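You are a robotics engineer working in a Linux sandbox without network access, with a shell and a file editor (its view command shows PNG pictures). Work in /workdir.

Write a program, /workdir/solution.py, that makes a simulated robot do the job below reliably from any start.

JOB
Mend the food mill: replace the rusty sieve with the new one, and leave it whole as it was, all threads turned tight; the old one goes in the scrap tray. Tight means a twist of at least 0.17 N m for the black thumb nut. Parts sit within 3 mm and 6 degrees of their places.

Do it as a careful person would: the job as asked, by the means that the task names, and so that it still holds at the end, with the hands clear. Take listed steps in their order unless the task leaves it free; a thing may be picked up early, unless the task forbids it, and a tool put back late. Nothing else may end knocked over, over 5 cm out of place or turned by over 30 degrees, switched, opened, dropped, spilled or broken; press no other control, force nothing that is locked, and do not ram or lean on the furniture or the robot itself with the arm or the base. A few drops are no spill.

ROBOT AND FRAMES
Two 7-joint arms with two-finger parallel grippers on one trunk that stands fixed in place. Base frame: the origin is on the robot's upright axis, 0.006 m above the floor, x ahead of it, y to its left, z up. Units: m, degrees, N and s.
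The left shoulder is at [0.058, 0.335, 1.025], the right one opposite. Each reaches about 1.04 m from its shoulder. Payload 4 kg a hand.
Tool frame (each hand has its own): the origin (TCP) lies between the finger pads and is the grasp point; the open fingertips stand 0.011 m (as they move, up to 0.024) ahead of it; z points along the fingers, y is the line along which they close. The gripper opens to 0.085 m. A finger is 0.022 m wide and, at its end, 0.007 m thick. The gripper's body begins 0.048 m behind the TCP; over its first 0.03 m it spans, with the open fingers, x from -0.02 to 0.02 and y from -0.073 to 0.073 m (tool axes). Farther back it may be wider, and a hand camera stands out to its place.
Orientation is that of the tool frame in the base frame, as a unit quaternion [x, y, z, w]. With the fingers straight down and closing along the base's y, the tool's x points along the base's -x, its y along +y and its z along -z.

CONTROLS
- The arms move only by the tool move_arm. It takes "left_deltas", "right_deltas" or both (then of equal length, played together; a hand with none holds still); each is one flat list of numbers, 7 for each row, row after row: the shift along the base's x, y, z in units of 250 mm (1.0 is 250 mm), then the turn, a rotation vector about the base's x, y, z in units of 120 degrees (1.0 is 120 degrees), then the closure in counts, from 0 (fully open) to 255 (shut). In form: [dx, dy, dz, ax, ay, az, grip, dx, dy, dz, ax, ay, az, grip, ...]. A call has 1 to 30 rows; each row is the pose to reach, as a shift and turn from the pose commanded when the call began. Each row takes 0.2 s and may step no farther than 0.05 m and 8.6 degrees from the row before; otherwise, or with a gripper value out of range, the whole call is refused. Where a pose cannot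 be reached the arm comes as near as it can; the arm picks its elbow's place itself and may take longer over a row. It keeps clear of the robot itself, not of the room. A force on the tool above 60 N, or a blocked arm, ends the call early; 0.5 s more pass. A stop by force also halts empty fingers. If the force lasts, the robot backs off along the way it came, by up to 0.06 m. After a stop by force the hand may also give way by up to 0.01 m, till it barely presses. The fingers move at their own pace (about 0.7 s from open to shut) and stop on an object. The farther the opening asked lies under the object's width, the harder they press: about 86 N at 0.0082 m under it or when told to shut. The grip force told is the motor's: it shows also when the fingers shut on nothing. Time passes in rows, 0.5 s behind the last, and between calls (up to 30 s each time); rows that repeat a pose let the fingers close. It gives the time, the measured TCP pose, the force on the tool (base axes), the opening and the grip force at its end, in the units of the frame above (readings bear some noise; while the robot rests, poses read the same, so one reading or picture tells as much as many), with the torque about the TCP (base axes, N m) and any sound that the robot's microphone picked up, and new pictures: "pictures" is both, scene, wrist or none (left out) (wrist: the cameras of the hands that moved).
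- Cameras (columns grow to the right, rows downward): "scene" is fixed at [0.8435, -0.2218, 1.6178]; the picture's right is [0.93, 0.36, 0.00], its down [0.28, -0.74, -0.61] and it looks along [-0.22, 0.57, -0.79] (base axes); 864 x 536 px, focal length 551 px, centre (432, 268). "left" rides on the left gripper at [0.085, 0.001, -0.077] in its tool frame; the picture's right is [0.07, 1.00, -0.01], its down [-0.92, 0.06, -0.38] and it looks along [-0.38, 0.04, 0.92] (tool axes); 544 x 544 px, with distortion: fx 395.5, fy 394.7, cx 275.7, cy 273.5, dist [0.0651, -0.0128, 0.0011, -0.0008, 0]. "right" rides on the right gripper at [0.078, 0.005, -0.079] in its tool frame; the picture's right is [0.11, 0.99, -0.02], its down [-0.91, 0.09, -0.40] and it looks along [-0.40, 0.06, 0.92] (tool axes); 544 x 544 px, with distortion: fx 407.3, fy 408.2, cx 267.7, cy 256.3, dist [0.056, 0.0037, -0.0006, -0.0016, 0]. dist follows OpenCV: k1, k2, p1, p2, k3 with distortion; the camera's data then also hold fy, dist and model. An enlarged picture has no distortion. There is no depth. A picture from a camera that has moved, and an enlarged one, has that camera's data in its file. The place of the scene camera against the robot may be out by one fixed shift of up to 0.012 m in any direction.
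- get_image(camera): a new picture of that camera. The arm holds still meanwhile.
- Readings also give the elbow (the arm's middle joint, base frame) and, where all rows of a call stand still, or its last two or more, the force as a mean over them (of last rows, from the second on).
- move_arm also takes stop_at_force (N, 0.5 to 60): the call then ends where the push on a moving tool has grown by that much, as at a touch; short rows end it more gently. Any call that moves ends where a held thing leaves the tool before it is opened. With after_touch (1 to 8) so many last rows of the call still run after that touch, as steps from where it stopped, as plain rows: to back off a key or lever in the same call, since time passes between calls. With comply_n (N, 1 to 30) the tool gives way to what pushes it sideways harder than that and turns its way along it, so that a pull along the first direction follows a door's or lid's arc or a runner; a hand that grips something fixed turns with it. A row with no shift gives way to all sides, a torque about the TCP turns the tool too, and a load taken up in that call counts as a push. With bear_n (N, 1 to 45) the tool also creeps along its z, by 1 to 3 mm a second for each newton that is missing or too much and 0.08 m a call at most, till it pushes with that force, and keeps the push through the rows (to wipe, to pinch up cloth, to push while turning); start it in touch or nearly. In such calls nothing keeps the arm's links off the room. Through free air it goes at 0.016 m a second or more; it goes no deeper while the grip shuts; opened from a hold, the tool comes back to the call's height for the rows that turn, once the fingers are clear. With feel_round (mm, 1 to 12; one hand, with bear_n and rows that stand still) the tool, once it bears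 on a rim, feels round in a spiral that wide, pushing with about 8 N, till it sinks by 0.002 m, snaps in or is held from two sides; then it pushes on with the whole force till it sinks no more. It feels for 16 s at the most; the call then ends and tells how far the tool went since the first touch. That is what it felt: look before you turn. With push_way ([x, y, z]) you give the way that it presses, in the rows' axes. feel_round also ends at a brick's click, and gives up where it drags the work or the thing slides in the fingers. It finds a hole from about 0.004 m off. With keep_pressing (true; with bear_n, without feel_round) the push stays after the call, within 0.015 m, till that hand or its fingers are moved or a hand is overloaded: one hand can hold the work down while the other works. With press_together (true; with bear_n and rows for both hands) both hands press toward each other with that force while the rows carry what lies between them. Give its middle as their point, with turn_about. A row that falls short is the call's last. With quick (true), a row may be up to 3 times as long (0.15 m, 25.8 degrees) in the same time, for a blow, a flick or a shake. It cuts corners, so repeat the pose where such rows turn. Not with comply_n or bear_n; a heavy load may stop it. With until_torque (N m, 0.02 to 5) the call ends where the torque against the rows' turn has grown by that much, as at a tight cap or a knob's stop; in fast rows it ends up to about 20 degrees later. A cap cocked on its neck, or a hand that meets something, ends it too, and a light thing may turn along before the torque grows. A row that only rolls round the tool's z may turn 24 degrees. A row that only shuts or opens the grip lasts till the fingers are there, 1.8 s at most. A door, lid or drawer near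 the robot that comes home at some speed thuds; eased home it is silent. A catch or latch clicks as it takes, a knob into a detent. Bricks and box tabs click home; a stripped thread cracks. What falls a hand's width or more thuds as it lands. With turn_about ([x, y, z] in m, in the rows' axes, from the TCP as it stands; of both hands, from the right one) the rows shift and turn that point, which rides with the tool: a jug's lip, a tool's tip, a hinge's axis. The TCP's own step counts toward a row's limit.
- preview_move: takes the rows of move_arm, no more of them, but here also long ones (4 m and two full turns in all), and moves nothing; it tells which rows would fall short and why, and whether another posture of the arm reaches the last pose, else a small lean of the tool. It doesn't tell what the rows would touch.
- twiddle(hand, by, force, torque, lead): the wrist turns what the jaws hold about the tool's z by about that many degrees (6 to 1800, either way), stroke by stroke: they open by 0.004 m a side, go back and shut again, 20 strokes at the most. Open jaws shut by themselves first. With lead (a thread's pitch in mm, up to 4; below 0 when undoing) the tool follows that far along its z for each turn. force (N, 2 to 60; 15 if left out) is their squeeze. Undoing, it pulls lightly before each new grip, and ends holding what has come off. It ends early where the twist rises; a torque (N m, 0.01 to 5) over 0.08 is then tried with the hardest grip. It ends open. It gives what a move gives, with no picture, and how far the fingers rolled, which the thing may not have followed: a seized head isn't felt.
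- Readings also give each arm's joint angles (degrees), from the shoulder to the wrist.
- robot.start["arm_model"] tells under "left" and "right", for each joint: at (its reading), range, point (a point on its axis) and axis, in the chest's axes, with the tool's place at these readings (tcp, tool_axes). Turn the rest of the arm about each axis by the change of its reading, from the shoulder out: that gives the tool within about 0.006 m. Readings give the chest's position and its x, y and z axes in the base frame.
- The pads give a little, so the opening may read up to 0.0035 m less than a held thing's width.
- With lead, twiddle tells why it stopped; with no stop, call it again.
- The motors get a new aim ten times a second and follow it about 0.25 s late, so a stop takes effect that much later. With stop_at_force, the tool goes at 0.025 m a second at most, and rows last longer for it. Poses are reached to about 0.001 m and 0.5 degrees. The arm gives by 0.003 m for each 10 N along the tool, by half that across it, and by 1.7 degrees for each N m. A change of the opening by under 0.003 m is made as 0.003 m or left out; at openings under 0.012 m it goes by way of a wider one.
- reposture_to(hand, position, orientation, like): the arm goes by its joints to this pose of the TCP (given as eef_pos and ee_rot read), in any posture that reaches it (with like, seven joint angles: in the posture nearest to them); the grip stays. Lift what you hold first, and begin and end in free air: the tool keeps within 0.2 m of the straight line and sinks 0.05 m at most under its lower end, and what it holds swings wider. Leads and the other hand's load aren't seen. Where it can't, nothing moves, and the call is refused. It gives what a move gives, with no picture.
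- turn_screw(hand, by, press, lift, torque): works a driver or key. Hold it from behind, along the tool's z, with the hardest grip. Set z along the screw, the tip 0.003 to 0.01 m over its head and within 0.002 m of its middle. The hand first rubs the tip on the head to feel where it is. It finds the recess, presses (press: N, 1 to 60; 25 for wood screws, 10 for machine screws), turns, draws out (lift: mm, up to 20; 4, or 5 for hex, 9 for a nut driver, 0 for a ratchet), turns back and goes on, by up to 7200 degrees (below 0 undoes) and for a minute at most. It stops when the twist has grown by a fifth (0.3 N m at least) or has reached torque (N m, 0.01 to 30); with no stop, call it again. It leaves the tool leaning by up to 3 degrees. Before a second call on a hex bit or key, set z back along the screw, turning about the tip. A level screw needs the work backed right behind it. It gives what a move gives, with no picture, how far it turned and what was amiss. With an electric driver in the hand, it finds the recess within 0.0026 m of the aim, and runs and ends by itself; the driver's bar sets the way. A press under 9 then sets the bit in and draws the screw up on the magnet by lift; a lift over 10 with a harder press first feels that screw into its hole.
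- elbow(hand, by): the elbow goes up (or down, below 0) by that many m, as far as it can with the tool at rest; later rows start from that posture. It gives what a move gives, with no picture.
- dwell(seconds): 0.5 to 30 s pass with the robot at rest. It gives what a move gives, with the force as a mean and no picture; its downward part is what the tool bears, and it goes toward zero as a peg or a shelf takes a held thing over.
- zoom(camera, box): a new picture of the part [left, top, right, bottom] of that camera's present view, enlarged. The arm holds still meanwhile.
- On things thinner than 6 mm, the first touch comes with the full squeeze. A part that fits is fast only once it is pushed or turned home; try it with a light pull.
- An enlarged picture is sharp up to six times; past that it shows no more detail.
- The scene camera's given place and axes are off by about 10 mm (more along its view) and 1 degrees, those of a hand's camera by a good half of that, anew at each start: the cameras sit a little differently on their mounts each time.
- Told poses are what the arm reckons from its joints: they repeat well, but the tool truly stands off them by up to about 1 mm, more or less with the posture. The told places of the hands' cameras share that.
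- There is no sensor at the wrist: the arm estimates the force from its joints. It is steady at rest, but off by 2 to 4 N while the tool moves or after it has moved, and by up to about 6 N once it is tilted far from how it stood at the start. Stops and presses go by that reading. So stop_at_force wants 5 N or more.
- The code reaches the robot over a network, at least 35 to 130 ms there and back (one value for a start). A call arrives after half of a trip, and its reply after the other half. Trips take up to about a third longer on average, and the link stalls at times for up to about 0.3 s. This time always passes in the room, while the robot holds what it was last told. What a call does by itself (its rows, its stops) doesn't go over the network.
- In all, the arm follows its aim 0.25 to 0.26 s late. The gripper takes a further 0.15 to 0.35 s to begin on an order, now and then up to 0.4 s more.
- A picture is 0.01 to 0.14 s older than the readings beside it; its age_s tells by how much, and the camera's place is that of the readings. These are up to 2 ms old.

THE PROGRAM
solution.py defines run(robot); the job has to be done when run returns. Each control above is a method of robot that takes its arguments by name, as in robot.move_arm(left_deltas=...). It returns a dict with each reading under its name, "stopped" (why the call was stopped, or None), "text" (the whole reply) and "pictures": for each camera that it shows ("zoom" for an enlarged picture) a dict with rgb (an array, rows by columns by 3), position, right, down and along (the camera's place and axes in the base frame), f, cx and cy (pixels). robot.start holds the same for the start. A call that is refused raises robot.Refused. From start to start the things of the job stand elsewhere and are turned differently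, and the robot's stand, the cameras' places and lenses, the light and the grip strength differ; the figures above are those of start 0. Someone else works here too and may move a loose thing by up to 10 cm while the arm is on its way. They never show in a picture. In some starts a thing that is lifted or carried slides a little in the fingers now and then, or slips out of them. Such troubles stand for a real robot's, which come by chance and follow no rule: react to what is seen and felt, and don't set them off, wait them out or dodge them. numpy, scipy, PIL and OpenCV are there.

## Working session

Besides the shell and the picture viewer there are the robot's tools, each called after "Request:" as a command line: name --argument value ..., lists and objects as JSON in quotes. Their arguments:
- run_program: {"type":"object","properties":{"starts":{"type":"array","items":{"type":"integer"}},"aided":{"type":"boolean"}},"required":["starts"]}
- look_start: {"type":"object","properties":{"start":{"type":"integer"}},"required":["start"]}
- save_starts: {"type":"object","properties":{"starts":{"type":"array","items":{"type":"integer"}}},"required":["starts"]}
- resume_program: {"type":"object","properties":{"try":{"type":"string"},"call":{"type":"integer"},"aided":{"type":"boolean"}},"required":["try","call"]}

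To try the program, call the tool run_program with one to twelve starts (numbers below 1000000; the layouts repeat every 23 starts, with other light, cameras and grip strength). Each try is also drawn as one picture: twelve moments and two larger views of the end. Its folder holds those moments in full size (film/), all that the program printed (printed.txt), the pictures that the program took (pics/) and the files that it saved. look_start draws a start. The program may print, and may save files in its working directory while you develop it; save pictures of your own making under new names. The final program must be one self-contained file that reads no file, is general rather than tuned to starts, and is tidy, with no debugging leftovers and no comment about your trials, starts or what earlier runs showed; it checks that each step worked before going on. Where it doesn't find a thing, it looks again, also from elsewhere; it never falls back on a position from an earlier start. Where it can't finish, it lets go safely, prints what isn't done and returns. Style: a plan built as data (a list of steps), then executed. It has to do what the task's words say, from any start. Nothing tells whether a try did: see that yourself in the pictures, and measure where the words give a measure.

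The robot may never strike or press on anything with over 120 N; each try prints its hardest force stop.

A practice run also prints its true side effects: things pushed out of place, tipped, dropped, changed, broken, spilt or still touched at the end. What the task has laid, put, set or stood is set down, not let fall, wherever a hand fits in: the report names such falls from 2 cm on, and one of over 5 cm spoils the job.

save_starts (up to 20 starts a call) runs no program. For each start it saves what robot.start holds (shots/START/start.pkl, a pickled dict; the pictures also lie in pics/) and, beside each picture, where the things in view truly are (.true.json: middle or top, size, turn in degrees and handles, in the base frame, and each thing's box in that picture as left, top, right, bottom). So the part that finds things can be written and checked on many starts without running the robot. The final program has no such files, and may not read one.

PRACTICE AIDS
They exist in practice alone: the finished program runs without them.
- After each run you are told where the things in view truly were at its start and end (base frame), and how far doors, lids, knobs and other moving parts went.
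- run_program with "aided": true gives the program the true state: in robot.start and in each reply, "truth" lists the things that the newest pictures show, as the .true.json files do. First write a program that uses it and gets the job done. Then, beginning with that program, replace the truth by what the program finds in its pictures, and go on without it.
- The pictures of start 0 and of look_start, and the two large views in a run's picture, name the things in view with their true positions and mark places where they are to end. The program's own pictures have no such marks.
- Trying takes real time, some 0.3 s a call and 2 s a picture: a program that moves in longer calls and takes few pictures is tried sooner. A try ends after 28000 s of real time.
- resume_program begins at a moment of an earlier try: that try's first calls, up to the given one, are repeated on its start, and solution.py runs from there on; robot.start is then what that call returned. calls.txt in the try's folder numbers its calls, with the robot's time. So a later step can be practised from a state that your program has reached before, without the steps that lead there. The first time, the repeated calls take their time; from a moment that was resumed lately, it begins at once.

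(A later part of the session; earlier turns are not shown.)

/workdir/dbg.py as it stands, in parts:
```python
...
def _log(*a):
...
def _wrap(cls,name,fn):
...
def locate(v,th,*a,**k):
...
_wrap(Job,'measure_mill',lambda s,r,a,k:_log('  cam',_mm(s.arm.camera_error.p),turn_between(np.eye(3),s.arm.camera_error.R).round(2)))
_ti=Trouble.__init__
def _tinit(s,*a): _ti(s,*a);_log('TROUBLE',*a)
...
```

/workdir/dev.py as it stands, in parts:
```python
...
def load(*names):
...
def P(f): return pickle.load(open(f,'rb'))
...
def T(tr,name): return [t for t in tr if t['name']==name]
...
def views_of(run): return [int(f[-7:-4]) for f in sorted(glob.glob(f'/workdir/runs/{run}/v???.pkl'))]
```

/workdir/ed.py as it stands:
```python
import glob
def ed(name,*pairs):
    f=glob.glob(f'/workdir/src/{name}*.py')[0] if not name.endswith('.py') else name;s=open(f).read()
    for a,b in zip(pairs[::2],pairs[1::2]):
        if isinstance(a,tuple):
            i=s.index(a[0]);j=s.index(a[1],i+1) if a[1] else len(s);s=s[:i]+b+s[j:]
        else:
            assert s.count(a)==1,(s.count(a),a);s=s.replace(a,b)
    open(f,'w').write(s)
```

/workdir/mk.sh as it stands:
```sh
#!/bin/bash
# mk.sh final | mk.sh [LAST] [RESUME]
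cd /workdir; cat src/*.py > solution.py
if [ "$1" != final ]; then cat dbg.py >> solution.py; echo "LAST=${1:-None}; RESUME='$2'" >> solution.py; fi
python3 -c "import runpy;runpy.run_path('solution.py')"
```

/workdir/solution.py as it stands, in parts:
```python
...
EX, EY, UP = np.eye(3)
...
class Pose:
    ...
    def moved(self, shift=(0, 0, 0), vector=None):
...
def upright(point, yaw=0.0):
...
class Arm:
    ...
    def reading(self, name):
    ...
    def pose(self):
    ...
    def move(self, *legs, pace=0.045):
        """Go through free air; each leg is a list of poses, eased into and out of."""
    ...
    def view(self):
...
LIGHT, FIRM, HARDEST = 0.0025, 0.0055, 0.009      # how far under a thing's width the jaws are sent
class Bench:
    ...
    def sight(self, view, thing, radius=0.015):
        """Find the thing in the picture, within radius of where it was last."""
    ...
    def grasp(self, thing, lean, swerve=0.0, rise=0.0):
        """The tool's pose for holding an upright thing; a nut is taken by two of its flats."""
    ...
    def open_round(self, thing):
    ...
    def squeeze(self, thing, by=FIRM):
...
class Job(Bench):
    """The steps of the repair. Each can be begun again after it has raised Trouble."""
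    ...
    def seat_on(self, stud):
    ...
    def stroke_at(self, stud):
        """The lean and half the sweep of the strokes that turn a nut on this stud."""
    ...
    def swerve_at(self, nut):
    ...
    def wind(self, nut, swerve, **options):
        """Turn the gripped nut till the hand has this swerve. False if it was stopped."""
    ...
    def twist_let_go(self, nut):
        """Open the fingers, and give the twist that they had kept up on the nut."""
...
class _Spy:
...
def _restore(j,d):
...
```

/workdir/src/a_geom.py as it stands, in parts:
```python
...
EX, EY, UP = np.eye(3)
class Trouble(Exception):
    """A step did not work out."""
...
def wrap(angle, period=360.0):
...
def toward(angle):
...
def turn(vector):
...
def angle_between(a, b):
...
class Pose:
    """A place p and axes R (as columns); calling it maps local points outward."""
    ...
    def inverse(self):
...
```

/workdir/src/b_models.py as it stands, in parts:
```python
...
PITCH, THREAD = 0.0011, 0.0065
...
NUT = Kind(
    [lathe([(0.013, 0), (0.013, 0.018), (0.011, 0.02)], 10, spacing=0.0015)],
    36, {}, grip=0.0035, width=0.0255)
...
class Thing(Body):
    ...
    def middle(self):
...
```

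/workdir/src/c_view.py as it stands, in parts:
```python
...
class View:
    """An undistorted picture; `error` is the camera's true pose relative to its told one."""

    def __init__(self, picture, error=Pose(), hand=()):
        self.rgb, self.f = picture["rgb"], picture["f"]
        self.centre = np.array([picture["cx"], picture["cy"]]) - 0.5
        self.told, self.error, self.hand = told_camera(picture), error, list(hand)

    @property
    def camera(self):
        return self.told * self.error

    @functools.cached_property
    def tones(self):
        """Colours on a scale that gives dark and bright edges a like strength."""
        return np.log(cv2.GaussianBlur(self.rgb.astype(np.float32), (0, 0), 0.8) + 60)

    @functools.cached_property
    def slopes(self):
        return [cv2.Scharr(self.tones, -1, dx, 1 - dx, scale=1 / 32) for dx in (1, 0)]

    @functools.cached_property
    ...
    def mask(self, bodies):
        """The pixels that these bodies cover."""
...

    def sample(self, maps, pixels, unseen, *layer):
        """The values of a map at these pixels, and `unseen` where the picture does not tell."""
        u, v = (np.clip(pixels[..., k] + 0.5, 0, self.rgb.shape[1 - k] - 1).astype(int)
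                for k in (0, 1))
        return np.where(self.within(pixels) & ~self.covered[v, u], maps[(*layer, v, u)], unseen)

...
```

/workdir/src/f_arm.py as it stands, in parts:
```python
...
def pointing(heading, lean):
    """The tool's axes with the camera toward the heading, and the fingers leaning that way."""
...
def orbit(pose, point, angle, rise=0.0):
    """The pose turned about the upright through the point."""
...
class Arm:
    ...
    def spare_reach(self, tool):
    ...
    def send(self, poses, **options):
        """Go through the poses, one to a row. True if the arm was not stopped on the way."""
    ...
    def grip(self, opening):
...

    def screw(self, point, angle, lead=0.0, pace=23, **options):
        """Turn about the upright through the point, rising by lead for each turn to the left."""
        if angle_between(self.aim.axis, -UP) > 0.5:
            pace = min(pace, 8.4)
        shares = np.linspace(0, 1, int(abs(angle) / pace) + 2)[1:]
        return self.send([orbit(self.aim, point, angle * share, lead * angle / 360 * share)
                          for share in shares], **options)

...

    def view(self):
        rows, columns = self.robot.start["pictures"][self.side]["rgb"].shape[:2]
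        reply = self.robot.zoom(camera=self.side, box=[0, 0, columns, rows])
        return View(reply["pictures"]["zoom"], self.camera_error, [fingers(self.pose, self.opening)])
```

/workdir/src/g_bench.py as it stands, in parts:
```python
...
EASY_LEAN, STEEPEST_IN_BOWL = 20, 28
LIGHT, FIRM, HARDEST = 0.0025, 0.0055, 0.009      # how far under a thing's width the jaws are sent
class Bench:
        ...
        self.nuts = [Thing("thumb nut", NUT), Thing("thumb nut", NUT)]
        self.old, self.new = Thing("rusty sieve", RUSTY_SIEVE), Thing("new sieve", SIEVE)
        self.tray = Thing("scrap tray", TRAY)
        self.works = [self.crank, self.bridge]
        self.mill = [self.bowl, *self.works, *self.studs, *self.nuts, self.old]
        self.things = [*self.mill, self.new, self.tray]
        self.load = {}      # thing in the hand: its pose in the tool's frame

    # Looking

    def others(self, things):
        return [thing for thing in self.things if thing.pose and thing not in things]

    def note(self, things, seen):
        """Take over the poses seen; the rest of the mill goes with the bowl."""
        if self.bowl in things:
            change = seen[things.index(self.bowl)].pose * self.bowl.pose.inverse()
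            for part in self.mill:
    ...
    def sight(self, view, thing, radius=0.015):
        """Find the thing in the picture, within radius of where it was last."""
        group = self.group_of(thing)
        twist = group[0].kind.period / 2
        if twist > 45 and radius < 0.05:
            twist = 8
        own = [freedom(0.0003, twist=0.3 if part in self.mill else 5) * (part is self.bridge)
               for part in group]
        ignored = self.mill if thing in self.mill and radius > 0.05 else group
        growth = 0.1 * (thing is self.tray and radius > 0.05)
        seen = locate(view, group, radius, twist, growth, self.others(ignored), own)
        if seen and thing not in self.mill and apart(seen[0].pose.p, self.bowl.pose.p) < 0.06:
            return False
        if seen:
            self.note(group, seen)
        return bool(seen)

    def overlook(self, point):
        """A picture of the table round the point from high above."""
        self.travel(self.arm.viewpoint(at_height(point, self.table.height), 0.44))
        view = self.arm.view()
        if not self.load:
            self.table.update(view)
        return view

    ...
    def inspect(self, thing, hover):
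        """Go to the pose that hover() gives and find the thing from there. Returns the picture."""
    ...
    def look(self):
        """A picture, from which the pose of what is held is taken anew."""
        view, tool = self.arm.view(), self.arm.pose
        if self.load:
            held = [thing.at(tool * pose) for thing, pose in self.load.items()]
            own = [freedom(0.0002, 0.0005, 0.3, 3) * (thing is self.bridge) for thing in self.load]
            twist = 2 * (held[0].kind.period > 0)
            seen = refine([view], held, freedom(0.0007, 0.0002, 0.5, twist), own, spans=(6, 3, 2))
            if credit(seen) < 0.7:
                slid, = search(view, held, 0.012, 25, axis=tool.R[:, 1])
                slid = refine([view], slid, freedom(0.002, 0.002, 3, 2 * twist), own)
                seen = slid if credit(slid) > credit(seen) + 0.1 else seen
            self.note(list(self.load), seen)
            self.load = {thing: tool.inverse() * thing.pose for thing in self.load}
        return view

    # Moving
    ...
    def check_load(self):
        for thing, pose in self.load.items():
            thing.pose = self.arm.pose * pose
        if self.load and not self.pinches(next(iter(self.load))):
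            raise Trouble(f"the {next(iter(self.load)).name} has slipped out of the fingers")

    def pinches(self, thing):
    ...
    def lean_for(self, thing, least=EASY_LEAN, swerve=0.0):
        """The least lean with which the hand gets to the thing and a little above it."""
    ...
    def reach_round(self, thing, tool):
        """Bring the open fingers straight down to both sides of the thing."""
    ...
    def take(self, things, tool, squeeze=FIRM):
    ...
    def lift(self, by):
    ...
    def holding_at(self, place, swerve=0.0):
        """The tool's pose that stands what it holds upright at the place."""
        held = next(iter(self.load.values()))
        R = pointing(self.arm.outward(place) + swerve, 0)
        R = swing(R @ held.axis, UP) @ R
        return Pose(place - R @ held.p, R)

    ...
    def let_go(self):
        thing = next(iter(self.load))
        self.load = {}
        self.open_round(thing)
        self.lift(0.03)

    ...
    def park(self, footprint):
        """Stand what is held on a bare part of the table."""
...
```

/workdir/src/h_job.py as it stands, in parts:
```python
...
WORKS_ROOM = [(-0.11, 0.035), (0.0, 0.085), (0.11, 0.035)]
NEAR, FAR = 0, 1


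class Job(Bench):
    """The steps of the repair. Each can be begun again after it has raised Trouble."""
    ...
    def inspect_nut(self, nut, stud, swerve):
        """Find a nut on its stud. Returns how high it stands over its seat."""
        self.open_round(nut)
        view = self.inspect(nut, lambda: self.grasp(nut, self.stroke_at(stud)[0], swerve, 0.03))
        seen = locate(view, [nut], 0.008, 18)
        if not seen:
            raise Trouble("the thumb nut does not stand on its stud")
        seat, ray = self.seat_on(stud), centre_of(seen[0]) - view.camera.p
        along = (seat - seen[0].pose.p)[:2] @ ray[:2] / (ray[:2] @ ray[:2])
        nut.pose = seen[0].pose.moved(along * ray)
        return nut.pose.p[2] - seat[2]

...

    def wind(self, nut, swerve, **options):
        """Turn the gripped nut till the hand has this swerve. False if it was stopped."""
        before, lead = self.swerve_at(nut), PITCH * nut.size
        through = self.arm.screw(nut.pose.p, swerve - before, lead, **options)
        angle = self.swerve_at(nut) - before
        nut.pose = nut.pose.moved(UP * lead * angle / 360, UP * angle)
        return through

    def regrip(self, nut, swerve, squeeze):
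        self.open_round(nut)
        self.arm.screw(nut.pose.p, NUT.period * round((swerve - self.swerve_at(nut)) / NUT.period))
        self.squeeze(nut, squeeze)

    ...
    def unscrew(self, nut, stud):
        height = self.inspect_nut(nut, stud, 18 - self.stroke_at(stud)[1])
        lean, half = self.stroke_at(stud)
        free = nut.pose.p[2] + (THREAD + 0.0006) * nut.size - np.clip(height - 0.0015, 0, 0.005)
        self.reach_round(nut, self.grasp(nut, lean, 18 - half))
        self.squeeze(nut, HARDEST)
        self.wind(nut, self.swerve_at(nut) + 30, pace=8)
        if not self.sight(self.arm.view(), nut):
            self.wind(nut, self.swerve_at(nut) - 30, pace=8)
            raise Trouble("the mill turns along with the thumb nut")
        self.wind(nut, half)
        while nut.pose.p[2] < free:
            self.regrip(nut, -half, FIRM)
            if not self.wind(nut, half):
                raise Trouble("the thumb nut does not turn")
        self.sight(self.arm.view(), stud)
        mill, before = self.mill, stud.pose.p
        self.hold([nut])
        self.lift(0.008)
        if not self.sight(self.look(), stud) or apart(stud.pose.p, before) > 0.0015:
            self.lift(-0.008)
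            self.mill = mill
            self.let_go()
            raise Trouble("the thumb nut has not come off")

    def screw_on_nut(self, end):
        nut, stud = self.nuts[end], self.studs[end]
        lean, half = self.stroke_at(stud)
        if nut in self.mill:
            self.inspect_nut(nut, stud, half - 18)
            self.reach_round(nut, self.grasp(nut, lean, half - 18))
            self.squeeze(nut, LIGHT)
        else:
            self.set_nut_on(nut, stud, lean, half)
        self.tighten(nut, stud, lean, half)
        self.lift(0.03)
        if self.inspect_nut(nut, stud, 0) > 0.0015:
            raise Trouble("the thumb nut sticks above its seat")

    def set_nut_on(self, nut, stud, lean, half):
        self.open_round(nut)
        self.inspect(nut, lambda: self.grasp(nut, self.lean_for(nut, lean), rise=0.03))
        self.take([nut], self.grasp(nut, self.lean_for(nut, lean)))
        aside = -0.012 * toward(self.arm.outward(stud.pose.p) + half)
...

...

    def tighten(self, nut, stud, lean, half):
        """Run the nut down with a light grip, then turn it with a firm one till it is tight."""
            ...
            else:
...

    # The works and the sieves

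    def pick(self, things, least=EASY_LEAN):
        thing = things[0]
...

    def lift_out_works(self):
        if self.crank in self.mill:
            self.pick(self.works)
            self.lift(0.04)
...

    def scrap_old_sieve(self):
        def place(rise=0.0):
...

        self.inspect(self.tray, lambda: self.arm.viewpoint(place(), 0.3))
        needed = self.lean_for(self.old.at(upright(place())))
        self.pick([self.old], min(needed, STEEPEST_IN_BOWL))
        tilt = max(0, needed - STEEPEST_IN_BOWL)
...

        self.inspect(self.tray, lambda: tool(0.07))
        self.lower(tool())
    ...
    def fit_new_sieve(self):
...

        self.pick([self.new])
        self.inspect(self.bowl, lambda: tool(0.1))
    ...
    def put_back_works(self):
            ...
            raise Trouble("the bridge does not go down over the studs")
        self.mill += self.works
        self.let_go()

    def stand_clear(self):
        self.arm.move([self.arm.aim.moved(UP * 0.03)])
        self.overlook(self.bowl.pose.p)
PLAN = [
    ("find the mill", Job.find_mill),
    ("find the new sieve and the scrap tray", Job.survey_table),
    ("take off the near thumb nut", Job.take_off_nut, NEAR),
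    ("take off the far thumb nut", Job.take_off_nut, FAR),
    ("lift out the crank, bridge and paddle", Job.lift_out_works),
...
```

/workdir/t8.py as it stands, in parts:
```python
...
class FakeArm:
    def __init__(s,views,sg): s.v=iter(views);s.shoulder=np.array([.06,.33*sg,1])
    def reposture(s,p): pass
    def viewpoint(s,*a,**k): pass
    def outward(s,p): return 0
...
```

```bash
cd /workdir && for r in 012 013 014; do cut -c1-420 runs/${r}_start22/printed.txt | grep -v "^   T" | tail -9;  sed -n '/^def run/,$p' runs/${r}_start22/solution.py | cut -c1-220; done; grep "seen scrap" runs/019_start*/log.txt | cut -c1-130
```

```text
  File "solution.py", line 64, in run
    if abs(a.g('torque')[2])>0.25: tr(robot);n+=1
                                   ~~^^^^^^^
  File "solution.py", line 48, in tr
    r=robot.get_image(camera='scene');n=T(r,'black thumb nut')[0];b=T(r,'food mill bowl')[0]
                                        ~~~~~~~~~~~~~~~~~~~~~~^^^
IndexError: list index out of range
def run(robot):
    a=Arm(robot,'left');a.grip=G(0.02)
    a.by(grip=G(0.034));roll(a,-60,0)
    for k in range(7):
        a.by(grip=G(0.02));p0=a.p;f0=a.g('ft_force');t0=a.g('torque')[2]
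        roll(a,144,-0.0005,astep=12);print(a.last['clock'],p0,f0,t0,'->',a.p,a.g('ft_force'),a.g('torque')[2])
        if abs(a.g('torque')[2])>0.3: break
        a.by(grip=G(0.034))
        roll(a,-144,0)
    tr(robot)
    a.by(grip=G(0.02));n=0
    for k in range(60):
        t=a.g('torque')[2]
        roll(a,6,0);print(round(a.R.as_euler('zyx',degrees=True)[0],1),a.g('torque')[2],a.g('width'),[l for l in a.last['text'].split('\n') if not l.startswith(('left','right','chest','clock'))],end=' | ')
        if abs(a.g('torque')[2])>0.25: tr(robot);n+=1
        if n>4:break
    tr(robot)
dwell 165.5 0.15 0.0259  |dwell 165.7 0.16 0.0259  |dwell 165.6 0.11 0.0259  |open 165.7 0.09 0.0347  |     [('bowl', [0.519, 0.634, 0.763], -56.0, 0), (' nut', [0.465, 0.527, 0.812], 129.0, 0)]
back -86.5 0.05 0.0347  |shut -86.5 0.01 0.0259  | -78.8 0.23 0.0259  | -71.2 0.42 0.0259  |     [('bowl', [0.519, 0.634, 0.763], -56.0, 0), (' nut', [0.465, 0.527, 0.812], 115.0, 0)]
 -62.9 0.26 0.0259  | -55.1 0.4 0.0255  |     [('bowl', [0.519, 0.635, 0.763], -56.0, 0), (' nut', [0.465, 0.528, 0.812], 110.0, 0)]
 -47.5 0.6 0.0259  |     [('bowl', [0.519, 0.635, 0.763], -56.0, 0), (' nut', [0.465, 0.529, 0.812], 107.0, 0)]
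 -39.4 0.58 0.0259  |     [('bowl', [0.519, 0.635, 0.763], -56.0, 0), (' nut', [0.465, 0.528, 0.812], 103.0, 0)]
 -31.0 0.39 0.0259  |     [('bowl', [0.52, 0.635, 0.763], -56.0, 0), (' nut', [0.465, 0.528, 0.813], 103.0, 0)]
dwell -30.8 0.34 0.0259  |dwell -30.6 0.18 0.0259  |open -30.1 0.05 0.0347  |     [('bowl', [0.519, 0.634, 0.763], -56.0, 0), (' nut', [0.465, 0.528, 0.812], 104.0, 0)]
def run(robot):
    a=Arm(robot,'left');a.grip=G(0.02)
    for k in range(3): a.last=robot.dwell(seconds=0.5);pr(a,'dwell')
    a.by(grip=G(0.034));pr(a,'open');tr(robot)
    roll(a,-252,0);pr(a,'back');a.by(grip=G(0.02));pr(a,'shut');n=0
    for k in range(34):
        roll(a,8,0);pr(a)
        if abs(a.g('torque')[2])>0.33: tr(robot);n+=1
        if n>4:break
    for k in range(2): a.last=robot.dwell(seconds=0.5);pr(a,'dwell')
    a.by(grip=G(0.034));pr(a,'open');tr(robot)
open 165.9 0.1 0.0347  |     [('bowl', [0.519, 0.634, 0.763], -56.0, 0), (' nut', [0.465, 0.527, 0.812], 130.0, 0), (' nut', [0.39, 0.71, 0.723], -99.0, 0)]
back -34.3 0.0 0.0347  |tw | clock: 502.8 ; eef_pos: [0.4659, 0.5271, 0.8273] ; ee_rot: [0.975, 0.222, -0.012, -0.005] ; ft_force: [1.5, 1.3, 0.2] ; torque: [-0.27, 0.21, 0.13] ; width: 0.0381 ; grip_force: 0.1 ; fingers rolled: 1.0 ; strokes: 2 ; stopped: the twist at the wrist rose to the torque asked for
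     [('bowl', [0.519, 0.633, 0.763], -55.0, 0), (' nut', [0.465, 0.527, 0.812], 120.0, 0), (' nut', [0.39, 0.71, 0.723], -99.0, 0)]
shut 179.8 0.02 0.0255  |15.3
 -168.3 0.03 0.0255  | -156.3 0.01 0.0255  | -144.5 0.2 0.0255  | -132.2 0.16 0.0255  |open -132.2 0.03 0.0339  |     [('bowl', [0.518, 0.633, 0.763], -57.0, 0), (' nut', [0.461, 0.528, 0.812], 118.0, 0), (' nut', [0.39, 0.71, 0.723], -99.0, 0)]
shut -132.2 -0.06 0.0255  |29.7
 -121.0 0.47 0.0255  | -108.7 0.35 0.0255  | -96.8 0.44 0.0255  | -84.9 0.28 0.0255  |open -84.6 0.08 0.0347  |     [('bowl', [0.518, 0.633, 0.763], -57.0, 0), (' nut', [0.461, 0.529, 0.812], 112.0, 0), (' nut', [0.39, 0.71, 0.723], -99.0, 0)]
shut -84.6 0.03 0.0255  |78.8
 -73.4 0.61 0.0255  | -61.9 0.63 0.0255  | -50.1 0.91 0.0255  | -38.1 0.62 0.0259  |open -38.1 -0.05 0.0339  |     [('bowl', [0.518, 0.634, 0.763], -57.0, 0), (' nut', [0.461, 0.529, 0.812], 84.0, 0), (' nut', [0.39, 0.71, 0.723], -99.0, 0)]
def run(robot):
    a=Arm(robot,'left');a.grip=G(0.02)
    a.by(grip=G(0.034));pr(a,'open');tr(robot)
    roll(a,-200,0);pr(a,'back')
    a.last=robot.twiddle(hand='left',by=200,lead=1.25,force=20,torque=0.25);a.say('tw');tr(robot)
    a.go(R=down(0),grip=G(0.036))
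    for w in (0.0235,0.022,0.0,):
        a.by(grip=G(w));pr(a,'shut');print(a.g('grip_force'))
        for k in range(4):
            roll(a,12,0);pr(a)
        a.by(grip=G(0.034));pr(a,'open');tr(robot)
runs/019_start0/log.txt:12 39   seen scrap tray (853.6 189.1 715.6) yaw -36.3 tilt 0.0 size 0.910 share 0.86
runs/019_start0/log.txt:134 339   seen scrap tray (864.1 185.6 715.6) yaw -36.3 tilt 0.0 size 0.910 share 0.54
runs/019_start0/log.txt:142 357   seen scrap tray (870.3 181.6 715.6) yaw -36.3 tilt 0.0 size 0.910 share 0.72
runs/019_start16/log.txt:17 55   seen scrap tray (948.3 149.2 731.2) yaw -40.5 tilt 0.0 size 0.914 share 0.93
runs/019_start16/log.txt:187 436   seen scrap tray (946.9 146.6 731.2) yaw -40.7 tilt 0.0 size 0.914 share 0.90
runs/019_start16/log.txt:203 479   seen scrap tray (948.2 148.8 729.3) yaw 49.3 tilt 0.0 size 0.918 share 0.97
runs/019_start16/log.txt:213 511   seen scrap tray (948.3 148.8 729.4) yaw 49.3 tilt 0.0 size 0.918 share 0.97
runs/019_start16/log.txt:223 544   seen scrap tray (948.2 148.9 729.4) yaw -40.7 tilt 0.0 size 0.917 share 0.98
runs/019_start17/log.txt:14 46   seen scrap tray (457.6 -568.3 717.8) yaw -35.7 tilt 0.0 size 0.980 share 0.94
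runs/019_start17/log.txt:188 452   seen scrap tray (458.7 -570.4 717.8) yaw -35.6 tilt 0.0 size 0.980 share 0.88
runs/019_start17/log.txt:196 467   seen scrap tray (458.5 -570.2 717.8) yaw -35.5 tilt 0.0 size 0.980 share 0.68
runs/019_start22/log.txt:14 47   seen scrap tray (799.8 375.0 713.1) yaw -29.4 tilt 0.0 size 0.961 share 0.87
runs/019_start22/log.txt:136 355   seen scrap tray (814.4 366.9 713.1) yaw -29.6 tilt 0.0 size 0.961 share 0.76
runs/019_start22/log.txt:150 390   seen scrap tray (809.1 363.7 710.9) yaw -29.5 tilt 0.0 size 1.022 share 0.95
runs/019_start22/log.txt:158 414   seen scrap tray (808.8 364.1 712.3) yaw -29.4 tilt 0.0 size 1.018 share 0.94
runs/019_start22/log.txt:166 439   seen scrap tray (808.7 363.9 712.2) yaw -29.5 tilt 0.0 size 1.019 share 0.95
```

```bash
cd /workdir && cat > exp.py <<'EOF'

def run(robot):
    global _S
    _S=_Spy(robot);d=pickle.load(open('/workdir/runs/'+RESUME,'rb'));now=robot.start;_S.start=d['start']
    j=_S.job=Job(_S);_restore(j,d);a=j.arm;a.reply=now;a.aim=a.pose;a.asked=0.01
    nut,stud=j.nuts[1],j.studs[1];j.mill.append(nut)
    nut.pose=upright(j.seat_on(stud),a.pose.yaw)
    j.open_round(nut);j.sight(a.view(),stud);nut.pose=upright(j.seat_on(stud),a.pose.yaw);lean,half=j.stroke_at(stud)
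    def st(): return '%.2f/%.1f'%(a.reading('torque')[2],j.bowl.pose.yaw)
    for sq,dz,n in ((LIGHT,0,14),(FIRM,0,5),(FIRM,-.0015,5),(FIRM,.001,5)):
        a.move([j.grasp(nut,lean,half)]);j.squeeze(nut,sq)
        if dz: a.move([a.aim.moved(UP*dz)])
        j.sight(a.view(),stud);y0=j.bowl.pose.yaw
        o=[st()]
        for i in range(n):
            j.wind(nut,j.swerve_at(nut)-9,pace=8);j.sight(a.view(),stud);o.append(st())
            if abs(j.bowl.pose.yaw-y0)>8: break
        f=a.reading('ft_force');g=a.reading('grip_force');tw=j.twist_let_go(nut)
        a.view();t=max([t for t in _S.truth if 'nut' in t['name']],key=lambda t:t['centre'][2])
        nut.pose=upright(j.seat_on(stud),t['yaw']+18)
        print(sq,dz,g,f,' '.join(o),'twist %.2f'%tw,'nut rel',round(t['yaw']-j.bowl.pose.yaw))
EOF
./mk.sh None 019_start0/state8.pkl; cat exp.py >> solution.py
```

```text
(no output)
```

Request:
resume_program --try "019_start0" --call 211 --aided true

```text
start 0: the program ran to its end; ended at 592 s after 62 calls; force stops 0; side effects: the hand isn't clear of fm bowl; picture: runs/020_start0/film.png
truly, at the start (base frame, m): food mill bowl middle [0.586, 0.601, 0.761], turned -56.0 degrees; new sieve middle [0.718, 0.376, 0.725], turned 21.0 degrees; mill paddle middle [0.616, 0.557, 0.774], turned -56.0 degrees; blue mill bridge middle [0.616, 0.557, 0.793], turned -56.0 degrees; black thumb nut middle [0.535, 0.502, 0.807], turned -56.0 degrees; black thumb nut middle [0.697, 0.612, 0.808], turned 162.0 degrees; mill crank middle [0.632, 0.534, 0.819], turned -56.0 degrees; rusty sieve middle [0.616, 0.557, 0.744], turned -56.0 degrees; scrap top [0.864, 0.178, 0.718], turned -36.0 degrees; tablecloth clip middle [0.636, -0.12, 0.736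], turned 39.0 degrees
truly, at the end (base frame, m): food mill bowl middle [0.606, 0.668, 0.761], turned -100.0 degrees; new sieve middle [0.596, 0.615, 0.744], turned -4.0 degrees; mill paddle middle [0.596, 0.615, 0.774], turned -100.0 degrees; blue mill bridge middle [0.597, 0.616, 0.793], turned -100.0 degrees; black thumb nut middle [0.356, 0.677, 0.723], turned 172.0 degrees; black thumb nut middle [0.693, 0.598, 0.807], turned 140.0 degrees; mill crank middle [0.591, 0.588, 0.819], turned -100.0 degrees; rusty sieve middle [0.87, 0.181, 0.73], turned -88.0 degrees; scrap top [0.864, 0.178, 0.718], turned -36.0 degrees; leaflet middle [1.024, 0.442, 0.857], turned -51.0 degrees; tablecloth clip middle [0.636, -0.12, 0.736], turned 39.0 degrees
0.0025 0 19.4 [ 0.1 -1.5  1.1] 0.11/-58.4 0.19/-58.4 0.12/-58.4 0.06/-58.3 0.13/-58.4 0.24/-58.4 0.14/-58.5 0.26/-58.6 0.47/-58.8 0.41/-59.1 0.40/-59.1 0.45/-59.1 0.43/-61.2 0.47/-62.2 0.52/-66.3 twist 0.34 nut rel -110
0.0055 0 49.8 [-1.3 -3.3  1.4] 0.05/-66.4 0.42/-74.3 0.56/-82.4 twist 0.42 nut rel 248
0.0055 -0.0015 43.7 [-1.3 -2.5  5.1] 0.26/-82.3 0.77/-86.4 0.80/-90.7 twist 0.62 nut rel 240
0.0055 0.001 49.8 [-1.8  1.4  0.5] 0.15/-90.9 0.21/-99.8 twist 0.02 nut rel 240
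```

```bash
cd /workdir && ./mk.sh None 019_start17/state8.pkl; cat exp.py >> solution.py
```

```text
(no output)
```

Request:
resume_program --try "019_start17" --call 329 --aided true

```text
start 17: the program ran to its end; ended at 844 s after 66 calls; force stops 0; side effects: the hand isn't clear of fm bowl; picture: runs/021_start17/film.png
truly, at the start (base frame, m): food mill bowl middle [0.702, -0.395, 0.766], turned -126.0 degrees; new sieve middle [0.359, -0.778, 0.729], turned -70.0 degrees; mill paddle middle [0.669, -0.442, 0.781], turned -126.0 degrees; blue mill bridge middle [0.669, -0.442, 0.801], turned -126.0 degrees; black thumb nut middle [0.584, -0.38, 0.817], turned -126.0 degrees; black thumb nut middle [0.753, -0.503, 0.817], turned -31.0 degrees; mill crank middle [0.651, -0.466, 0.829], turned -126.0 degrees; rusty sieve middle [0.669, -0.442, 0.749], turned -126.0 degrees; scrap top [0.459, -0.569, 0.721], turned -125.0 degrees; scrap tray middle [0.459, -0.569, 0.728], turned -125.0 degrees
truly, at the end (base frame, m): food mill bowl middle [0.768, -0.389, 0.766], turned -159.0 degrees; new sieve middle [0.714, -0.411, 0.749], turned -58.0 degrees; mill paddle middle [0.715, -0.411, 0.781], turned -158.0 degrees; blue mill bridge middle [0.716, -0.411, 0.801], turned -159.0 degrees; black thumb nut middle [0.737, -0.163, 0.727], turned 104.0 degrees; black thumb nut middle [0.753, -0.507, 0.816], turned 12.0 degrees; mill crank middle [0.687, -0.422, 0.829], turned -158.0 degrees; rusty sieve middle [0.459, -0.571, 0.733], turned -145.0 degrees; scrap top [0.459, -0.569, 0.721], turned -125.0 degrees; scrap tray middle [0.459, -0.569, 0.728], turned -125.0 degrees; leaflet middle [0.663, -0.866, 0.848], turned -128.0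 degrees
0.0025 0 26.3 [-3.1  0.6  2.2] -0.08/-124.4 -0.06/-124.5 -0.07/-124.5 -0.04/-124.5 0.12/-124.6 0.25/-124.8 0.16/-124.9 0.11/-124.8 0.14/-124.7 0.12/-124.8 0.29/-124.8 0.19/-124.9 0.10/-124.8 0.25/-125.2 0.10/-124.8 twist 0.13 nut rel 179
0.0055 0 57.7 [-2.6 -0.9  1.8] -0.17/-124.6 0.28/-127.4 0.14/-136.4 twist 0.09 nut rel 173
0.0055 -0.0015 54.4 [-2.9 -1.6  3.3] 0.03/-136.4 0.30/-137.2 0.11/-143.0 0.21/-148.9 twist 0.23 nut rel 171
0.0055 0.001 55.3 [-2.5  0.8 -1.3] -0.30/-148.8 0.09/-152.0 0.14/-159.3 twist 0.19 nut rel 171
```

```bash
cd /workdir && sed -n '/STEP 8/,/twist/p' runs/019_start17/log.txt | grep -vE "view$|seen stud" | sed 's/ j\[.*//' | cut -c1-150 | tail -12; python3 - <<'EOF'
from dev import *
for r in ('020_start0','021_start17'):
    o=[]
    for n in views_of(r):
        tr=P(f'runs/{r}/v{n:03d}.pkl')['truth'];t=max(T(tr,'black thumb nut'),key=lambda t:t['centre'][2]);o.append(int((t['yaw']-T(tr,'food mill bowl')[0]['yaw'])%360))
    print(r,o)
EOF
for s in 0 16 17 22; do grep -E "TROUBLE|NOT S|seen (rusty|new)" runs/019_start$s/log.txt | cut -c1-140 | awk 'NR<9'; done
```

```text
229 536   held thumb nut (-1.0 0.6 24.7) [ 0.101 -0.006 -0.995]
230 540     move 15 p(743.0 -511.9 861.8) e(0.6 -0.3 -1.2) r0.5 F[-1, 2, 0] Tz-0.07 w25.7 g56
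231 540   seen thumb nut (744.4 -510.4 833.5) yaw -176.5 tilt 0.1 size 0.989 share 0.65 err(0.4 0.6 0.4) true yaw 165.0 tilt 0
231 540   held thumb nut (-0.6 -0.2 24.9) [ 0.103 -0.006 -0.995]
231 540   seen bowl (668.9 -443.7 717.4) yaw -124.8 tilt 0.0 size 0.989 share 0.63
231 540   seen bridge (670.4 -443.5 717.8) yaw -125.1 tilt 0.5 size 0.989 share 0.68 err(0.7 0.6 0.8) true yaw -125.0 tilt 0
231 540   stud ('(0.0 0.0 0.0)', 0.83)
232 544     move 4 p(752.8 -504.4 850.3) e(-0.0 0.1 -0.8) r0.5 F[-2, 0, 1] Tz-0.08 w25.7 g55
233 545     feel 4 p(753.2 -504.7 842.1) e(0.4 -0.2 1.0) r0.5 F[-1, 1, 2] Tz-0.06 w25.7 g55
234 548     screw 13 p(753.4 -502.8 841.9) e(-0.4 -1.8 1.1) r0.5 F[-4, -1, 4] Tz0.01 w25.7 g55
235 549     grip 1 p(753.5 -500.6 840.3) e(-0.3 0.4 -0.5) r0.5 F[-2, 2, 2] Tz-0.03 w36.3 g0
235 549   twist 0.04 z 6.6
020_start0 [329, 330, 321, 312, 303, 294, 284, 276, 267, 258, 252, 250, 251, 251, 250, 251, 251, 251, 250, 249, 249, 249, 245, 240, 240, 240, 240, 240]
021_start17 [219, 219, 210, 201, 192, 184, 180, 179, 179, 179, 179, 179, 179, 179, 179, 178, 179, 178, 174, 173, 173, 173, 173, 172, 170, 170, 170, 171, 171, 171]
12 39   seen new sieve (717.4 376.6 713.6) yaw 0.0 tilt 0.0 size 0.928 share 0.76 err(-0.6 0.6 -0.3) true yaw 21.0 tilt 0
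137 344   seen rusty sieve (616.0 554.8 732.1) yaw -0.8 tilt 0.0 size 0.928 share 0.83 err(-1.0 0.8 -0.7) true yaw -57.0 tilt 0
142 357   seen rusty sieve (863.4 186.0 789.0) yaw -32.9 tilt 0.1 size 0.928 share 0.69 err(0.4 1.0 -0.9) true yaw -89.0 tilt 0
148 366   seen new sieve (717.7 377.2 713.6) yaw 0.0 tilt 0.0 size 0.928 share 0.84 err(-0.3 1.2 -0.3) true yaw 21.0 tilt 0
153 376   seen new sieve (616.1 555.2 832.2) yaw 17.9 tilt 0.1 size 0.928 share 0.77 err(-0.9 0.2 -0.7) true yaw 39.0 tilt 0
276 589 TROUBLE the fingers have missed the thumb nut
11 36   seen new sieve (763.1 370.0 729.3) yaw 0.0 tilt 0.0 size 0.974 share 0.87 err(-0.9 -1.0 0.0) true yaw 19.0 tilt 0
11 36   NOT SIGHTED scrap tray
13 42   NOT SIGHTED scrap tray
15 48   NOT SIGHTED scrap tray
190 442   seen rusty sieve (659.4 544.5 748.8) yaw 0.8 tilt 0.0 size 0.974 share 0.83 err(0.4 -0.5 0.5) true yaw -66.0 tilt 0
195 454   seen rusty sieve (946.1 146.2 810.9) yaw -30.7 tilt 7.3 size 0.974 share 0.72 err(-0.4 -0.5 0.5) true yaw -97.0 tilt 7
195 454   NOT SIGHTED scrap tray
197 458   NOT SIGHTED scrap tray
12 40   NOT SIGHTED new sieve
12 40   NOT SIGHTED scrap tray
14 46   NOT SIGHTED new sieve
16 53   NOT SIGHTED new sieve
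18 58   seen new sieve (358.7 -777.3 717.4) yaw 0.0 tilt 0.0 size 0.989 share 0.73 err(-0.3 0.7 0.2) true yaw -70.0 tilt 0
191 456   seen rusty sieve (668.1 -443.9 737.2) yaw 0.8 tilt 0.0 size 0.989 share 0.77 err(0.1 0.1 0.0) true yaw -125.0 tilt 0
196 467   seen rusty sieve (458.9 -569.5 791.4) yaw -19.7 tilt 0.2 size 0.989 share 0.70 err(-0.1 0.4 0.3) true yaw -145.0 tilt 0
202 478   seen new sieve (359.6 -777.3 717.4) yaw 0.0 tilt 0.0 size 0.989 share 0.69 err(0.6 0.7 0.2) true yaw -70.0 tilt 0
12 40   NOT SIGHTED new sieve
12 40   NOT SIGHTED scrap tray
14 47   seen new sieve (606.7 393.0 712.3) yaw 0.0 tilt 0.0 size 1.001 share 0.81 err(-1.3 0.0 -0.7) true yaw -70.0 tilt 0
139 361   seen rusty sieve (551.0 589.2 732.3) yaw -0.3 tilt 0.0 size 1.001 share 0.82 err(-1.0 0.2 -0.7) true yaw -56.0 tilt 0
144 372   seen rusty sieve (815.0 367.0 787.7) yaw -25.4 tilt 0.5 size 1.001 share 0.45 err(-0.1 0.0 -0.2) true yaw -81.0 tilt 0
144 372   NOT SIGHTED scrap tray
146 377   NOT SIGHTED scrap tray
148 383   NOT SIGHTED scrap tray
```

```bash
cd /workdir && python3 - <<'EOF'
from ed import ed
ed('c_','''    def sample(self, maps''','''    def cover(self, bodies):
        """Leave out from now on what these bodies hide."""
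        self.covered = self.covered | self.mask(bodies)

    def sample(self, maps''')
ed('f_',('    def viewpoint(','    def view(self)'),'''    def viewpoint(self, point, distance, lean=22, over=0):
        """The most upright pose in reach that sees the point so many degrees over the middle."""
        for lean in range(lean - over, 65, 2):
            R = pointing(self.outward(point), lean)
            tool = Pose(point - R @ self.mount(turn(EX * over) @ UP * distance), R)
            if self.spare_reach(tool) > 0.01:
                break
        return tool

''',
('    def screw(self','    def reposture'),'''    def screw(self, point, angle, lead=0.0, pace=23):
        """Turn about the upright through the point, rising by lead for each turn to the left."""
        if angle_between(self.aim.axis, -UP) > 0.5:
            pace = min(pace, 8.4)
        angles = np.linspace(0, angle, int(abs(angle) / pace) + 2)[1:]
        if not self.send([orbit(self.aim, point, a, lead * a / 360) for a in angles]):
            raise Trouble(f"the arm was stopped: {self.reply['stopped']}")

''')
ed('g_','''0.1 * (thing is self.tray and radius > 0.05)''','''0.1 * (thing is self.tray and not self.load)''',
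'''self.table.height), 0.44))
        view = self.arm.view()''','''self.table.height), 0.44, over=20 * bool(self.load)))
        view = self.look()''',
'''            self.load = {thing: tool.inverse() * thing.pose for thing in self.load}
''','''            self.load = {thing: tool.inverse() * thing.pose for thing in self.load}
            view.cover(self.load)
''',
'''        if self.load and not self.pinches(next(iter(self.load))):
            raise Trouble(f"the {next(iter(self.load)).name} has slipped out of the fingers")
''','''        if self.load and not self.pinches(self.held):
            lost, self.load = self.held, {}
            raise Trouble(f"the {lost.name} has slipped out of the fingers")
''',
'''    # Looking
''','''    @property
    def held(self):
        return next(iter(self.load), None)

    # Looking
''',
'''        held = next(iter(self.load.values()))
''','''        held = self.load[self.held]
''',
'''        thing = next(iter(self.load))
        self.load = {}
''','''        thing, self.load = self.held, {}
''',
'''        thing = next(iter(self.load))
        place''','''        thing = self.held
        place''')
ed('h_',('    def wind(self','    def regrip'),'''    def wind(self, nut, angle, pace=23):
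        """Turn the gripped nut, following its thread."""
        self.arm.screw(nut.pose.p, angle, PITCH * nut.size, pace)
        nut.pose = nut.pose.moved(UP * PITCH * nut.size * angle / 360, UP * angle)

''',
('        self.wind(nut, self.swerve_at(nut) + 30','        self.sight(self.arm.view(), stud)\n        mill'),'''        self.wind(nut, 30, pace=8)
        if not self.sight(self.arm.view(), nut):
            self.wind(nut, -30, pace=8)
            raise Trouble("the mill turns along with the thumb nut")
        self.wind(nut, half - self.swerve_at(nut))
        while nut.pose.p[2] < free:
            self.regrip(nut, -half, FIRM)
            self.wind(nut, half - self.swerve_at(nut))
''',
('    def screw_on_nut','    def set_nut_on'),'''    def screw_on_nut(self, end):
        nut, stud = self.nuts[end], self.studs[end]
        lean, half = self.stroke_at(stud)
        if nut in self.mill:
            self.inspect_nut(nut, stud, half - 18)
            self.reach_round(nut, self.grasp(nut, lean, half - 18))
        else:
            self.set_nut_on(nut, stud, lean, half)
            for _ in range(FREE_TURNS * 180 // half):
                self.wind(nut, -half - self.swerve_at(nut))
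                self.regrip(nut, half, FIRM)
        self.tighten(nut, stud, half)
        self.lift(0.03)
        if self.inspect_nut(nut, stud, 0) > 0.0015:
            raise Trouble("the thumb nut sticks above its seat")

''',
('        self.open_round(nut)\n        self.inspect(nut, lambda: self.grasp(nut, self.lean_for','        aside ='),'''        self.fetch([nut], lean, FIRM)
''',
('    def tighten(','    # The works and'),'''    def tighten(self, nut, stud, half):
        """Turn the nut on, bearing down on it to keep the mill still, till it is tight."""
        lowest, yaw = nut.pose.p[2] - 8 * PITCH, self.bowl.pose.yaw
        while nut.pose.p[2] > lowest and abs(wrap(self.bowl.pose.yaw - yaw)) < 10:
            self.squeeze(nut, HARDEST)
            self.lift(-0.002)
            gained = self.wind_to_resistance(nut, stud, half)
            if (gained + self.twist_let_go(nut)) / 2 > SAFE_TWIST:
                return
            self.lift(0.002)
            self.regrip(nut, half, HARDEST)
        raise Trouble("the thumb nut does not get tight")

    def wind_to_resistance(self, nut, stud, half):
        """Make a stroke in steps, till the twist is high or the mill turns along.

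        Returns by how much the twist has grown over the last steps.
        """
        twists, gained = [self.arm.reading("torque")[2]], 0.0
        while self.swerve_at(nut) > -half and gained < 2 * TIGHT:
            yaw = self.bowl.pose.yaw
            self.wind(nut, -6 if gained > TIGHT else -18, pace=6.5)
            twists.append(self.arm.reading("torque")[2])
            gained = max(twists[-2:]) - min(twists[-7:])
            if not self.sight(self.arm.view(), stud) or wrap(yaw - self.bowl.pose.yaw) > 1:
                break
        return gained

''',
('    def pick(self','    def scrap_old'),'''    def fetch(self, things, least=EASY_LEAN, squeeze=HARDEST):
        """Take the things into the hand by the first of them, unless they are there already."""
        thing = things[0]
        if self.held is thing:
            return
        self.open_round(thing)
        rise = 0.03 if thing.kind is NUT else 0.06
        view = self.inspect(thing, lambda: self.grasp(thing, self.lean_for(thing, least), rise=rise))
        if thing in self.mill:
            seen = locate(view, [thing], 0.004, thing.kind.period / 2, behind=self.others([thing]))
            if not seen:
                raise Trouble(f"the {thing.name} is not in its place in the mill")
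            self.note([thing], seen)
        self.take(things, self.grasp(thing, self.lean_for(thing, least)), squeeze)

    def lift_out_works(self):
        if self.crank in self.mill:
            self.fetch(self.works)
            self.lift(0.04)
        if self.load:
            self.park(WORKS_ROOM)

''',
'''        self.inspect(self.tray, lambda: self.arm.viewpoint(place(), 0.3))
''','''        if not self.load:
            self.inspect(self.tray, lambda: self.arm.viewpoint(place(), 0.3))
''',
'self.pick([self.old]','self.fetch([self.old]','self.pick([self.new])','self.fetch([self.new])','self.pick(self.works)','self.fetch(self.works)',
'''lambda: tool(0.07))''','''lambda: tool(0.06).moved(-0.03 * toward(self.arm.outward(place()))))''',
'''        self.mill += self.works
''','''        for part in self.works:
            part.pose = upright(self.bowl.pose.p, part.pose.yaw)
        self.mill += self.works
''',
'''NEAR, FAR = 0, 1
''','''NEAR, FAR = 0, 1
FREE_TURNS = 4                    # that a thumb nut surely makes before it comes to its seat
TIGHT, SAFE_TWIST = 0.17, 0.22
''',
('def run(robot)',''),'''def attempt(job, step, details):
    for _ in range(5):
        try:
            step(job, *details)
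            return True
        except Trouble as trouble:
            print(f"Trouble: {trouble}")
            job.recover()
    return False


def run(robot):
    job = Job(robot)
    for index, (_, step, *details) in enumerate(PLAN):
        if not attempt(job, step, details):
            print("Not done:", "; ".join(title for title, *_ in PLAN[index:]))
            return
''',
'''    def stand_clear(self):
''','''    def recover(self):
        """After a trouble, keep what is still held, let go of all else, and back off."""
        if not self.table:
            return
        if self.load and not self.pinches(self.held):
            self.load = {}
        if not self.load:
            self.arm.grip(max(self.arm.asked, min(self.arm.opening + 0.011, 0.045)))
        self.arm.move([self.arm.aim.moved(UP * 0.03)], pace=0.012)

    def stand_clear(self):
''')
ed('dbg.py',"""_ti=Trouble""","""_wrap(Job,'wind_to_resistance',lambda s,r,a,k:_log('  gained %.2f'%r))
_ti=Trouble""")
EOF
./mk.sh
```

```text
(no output)
```

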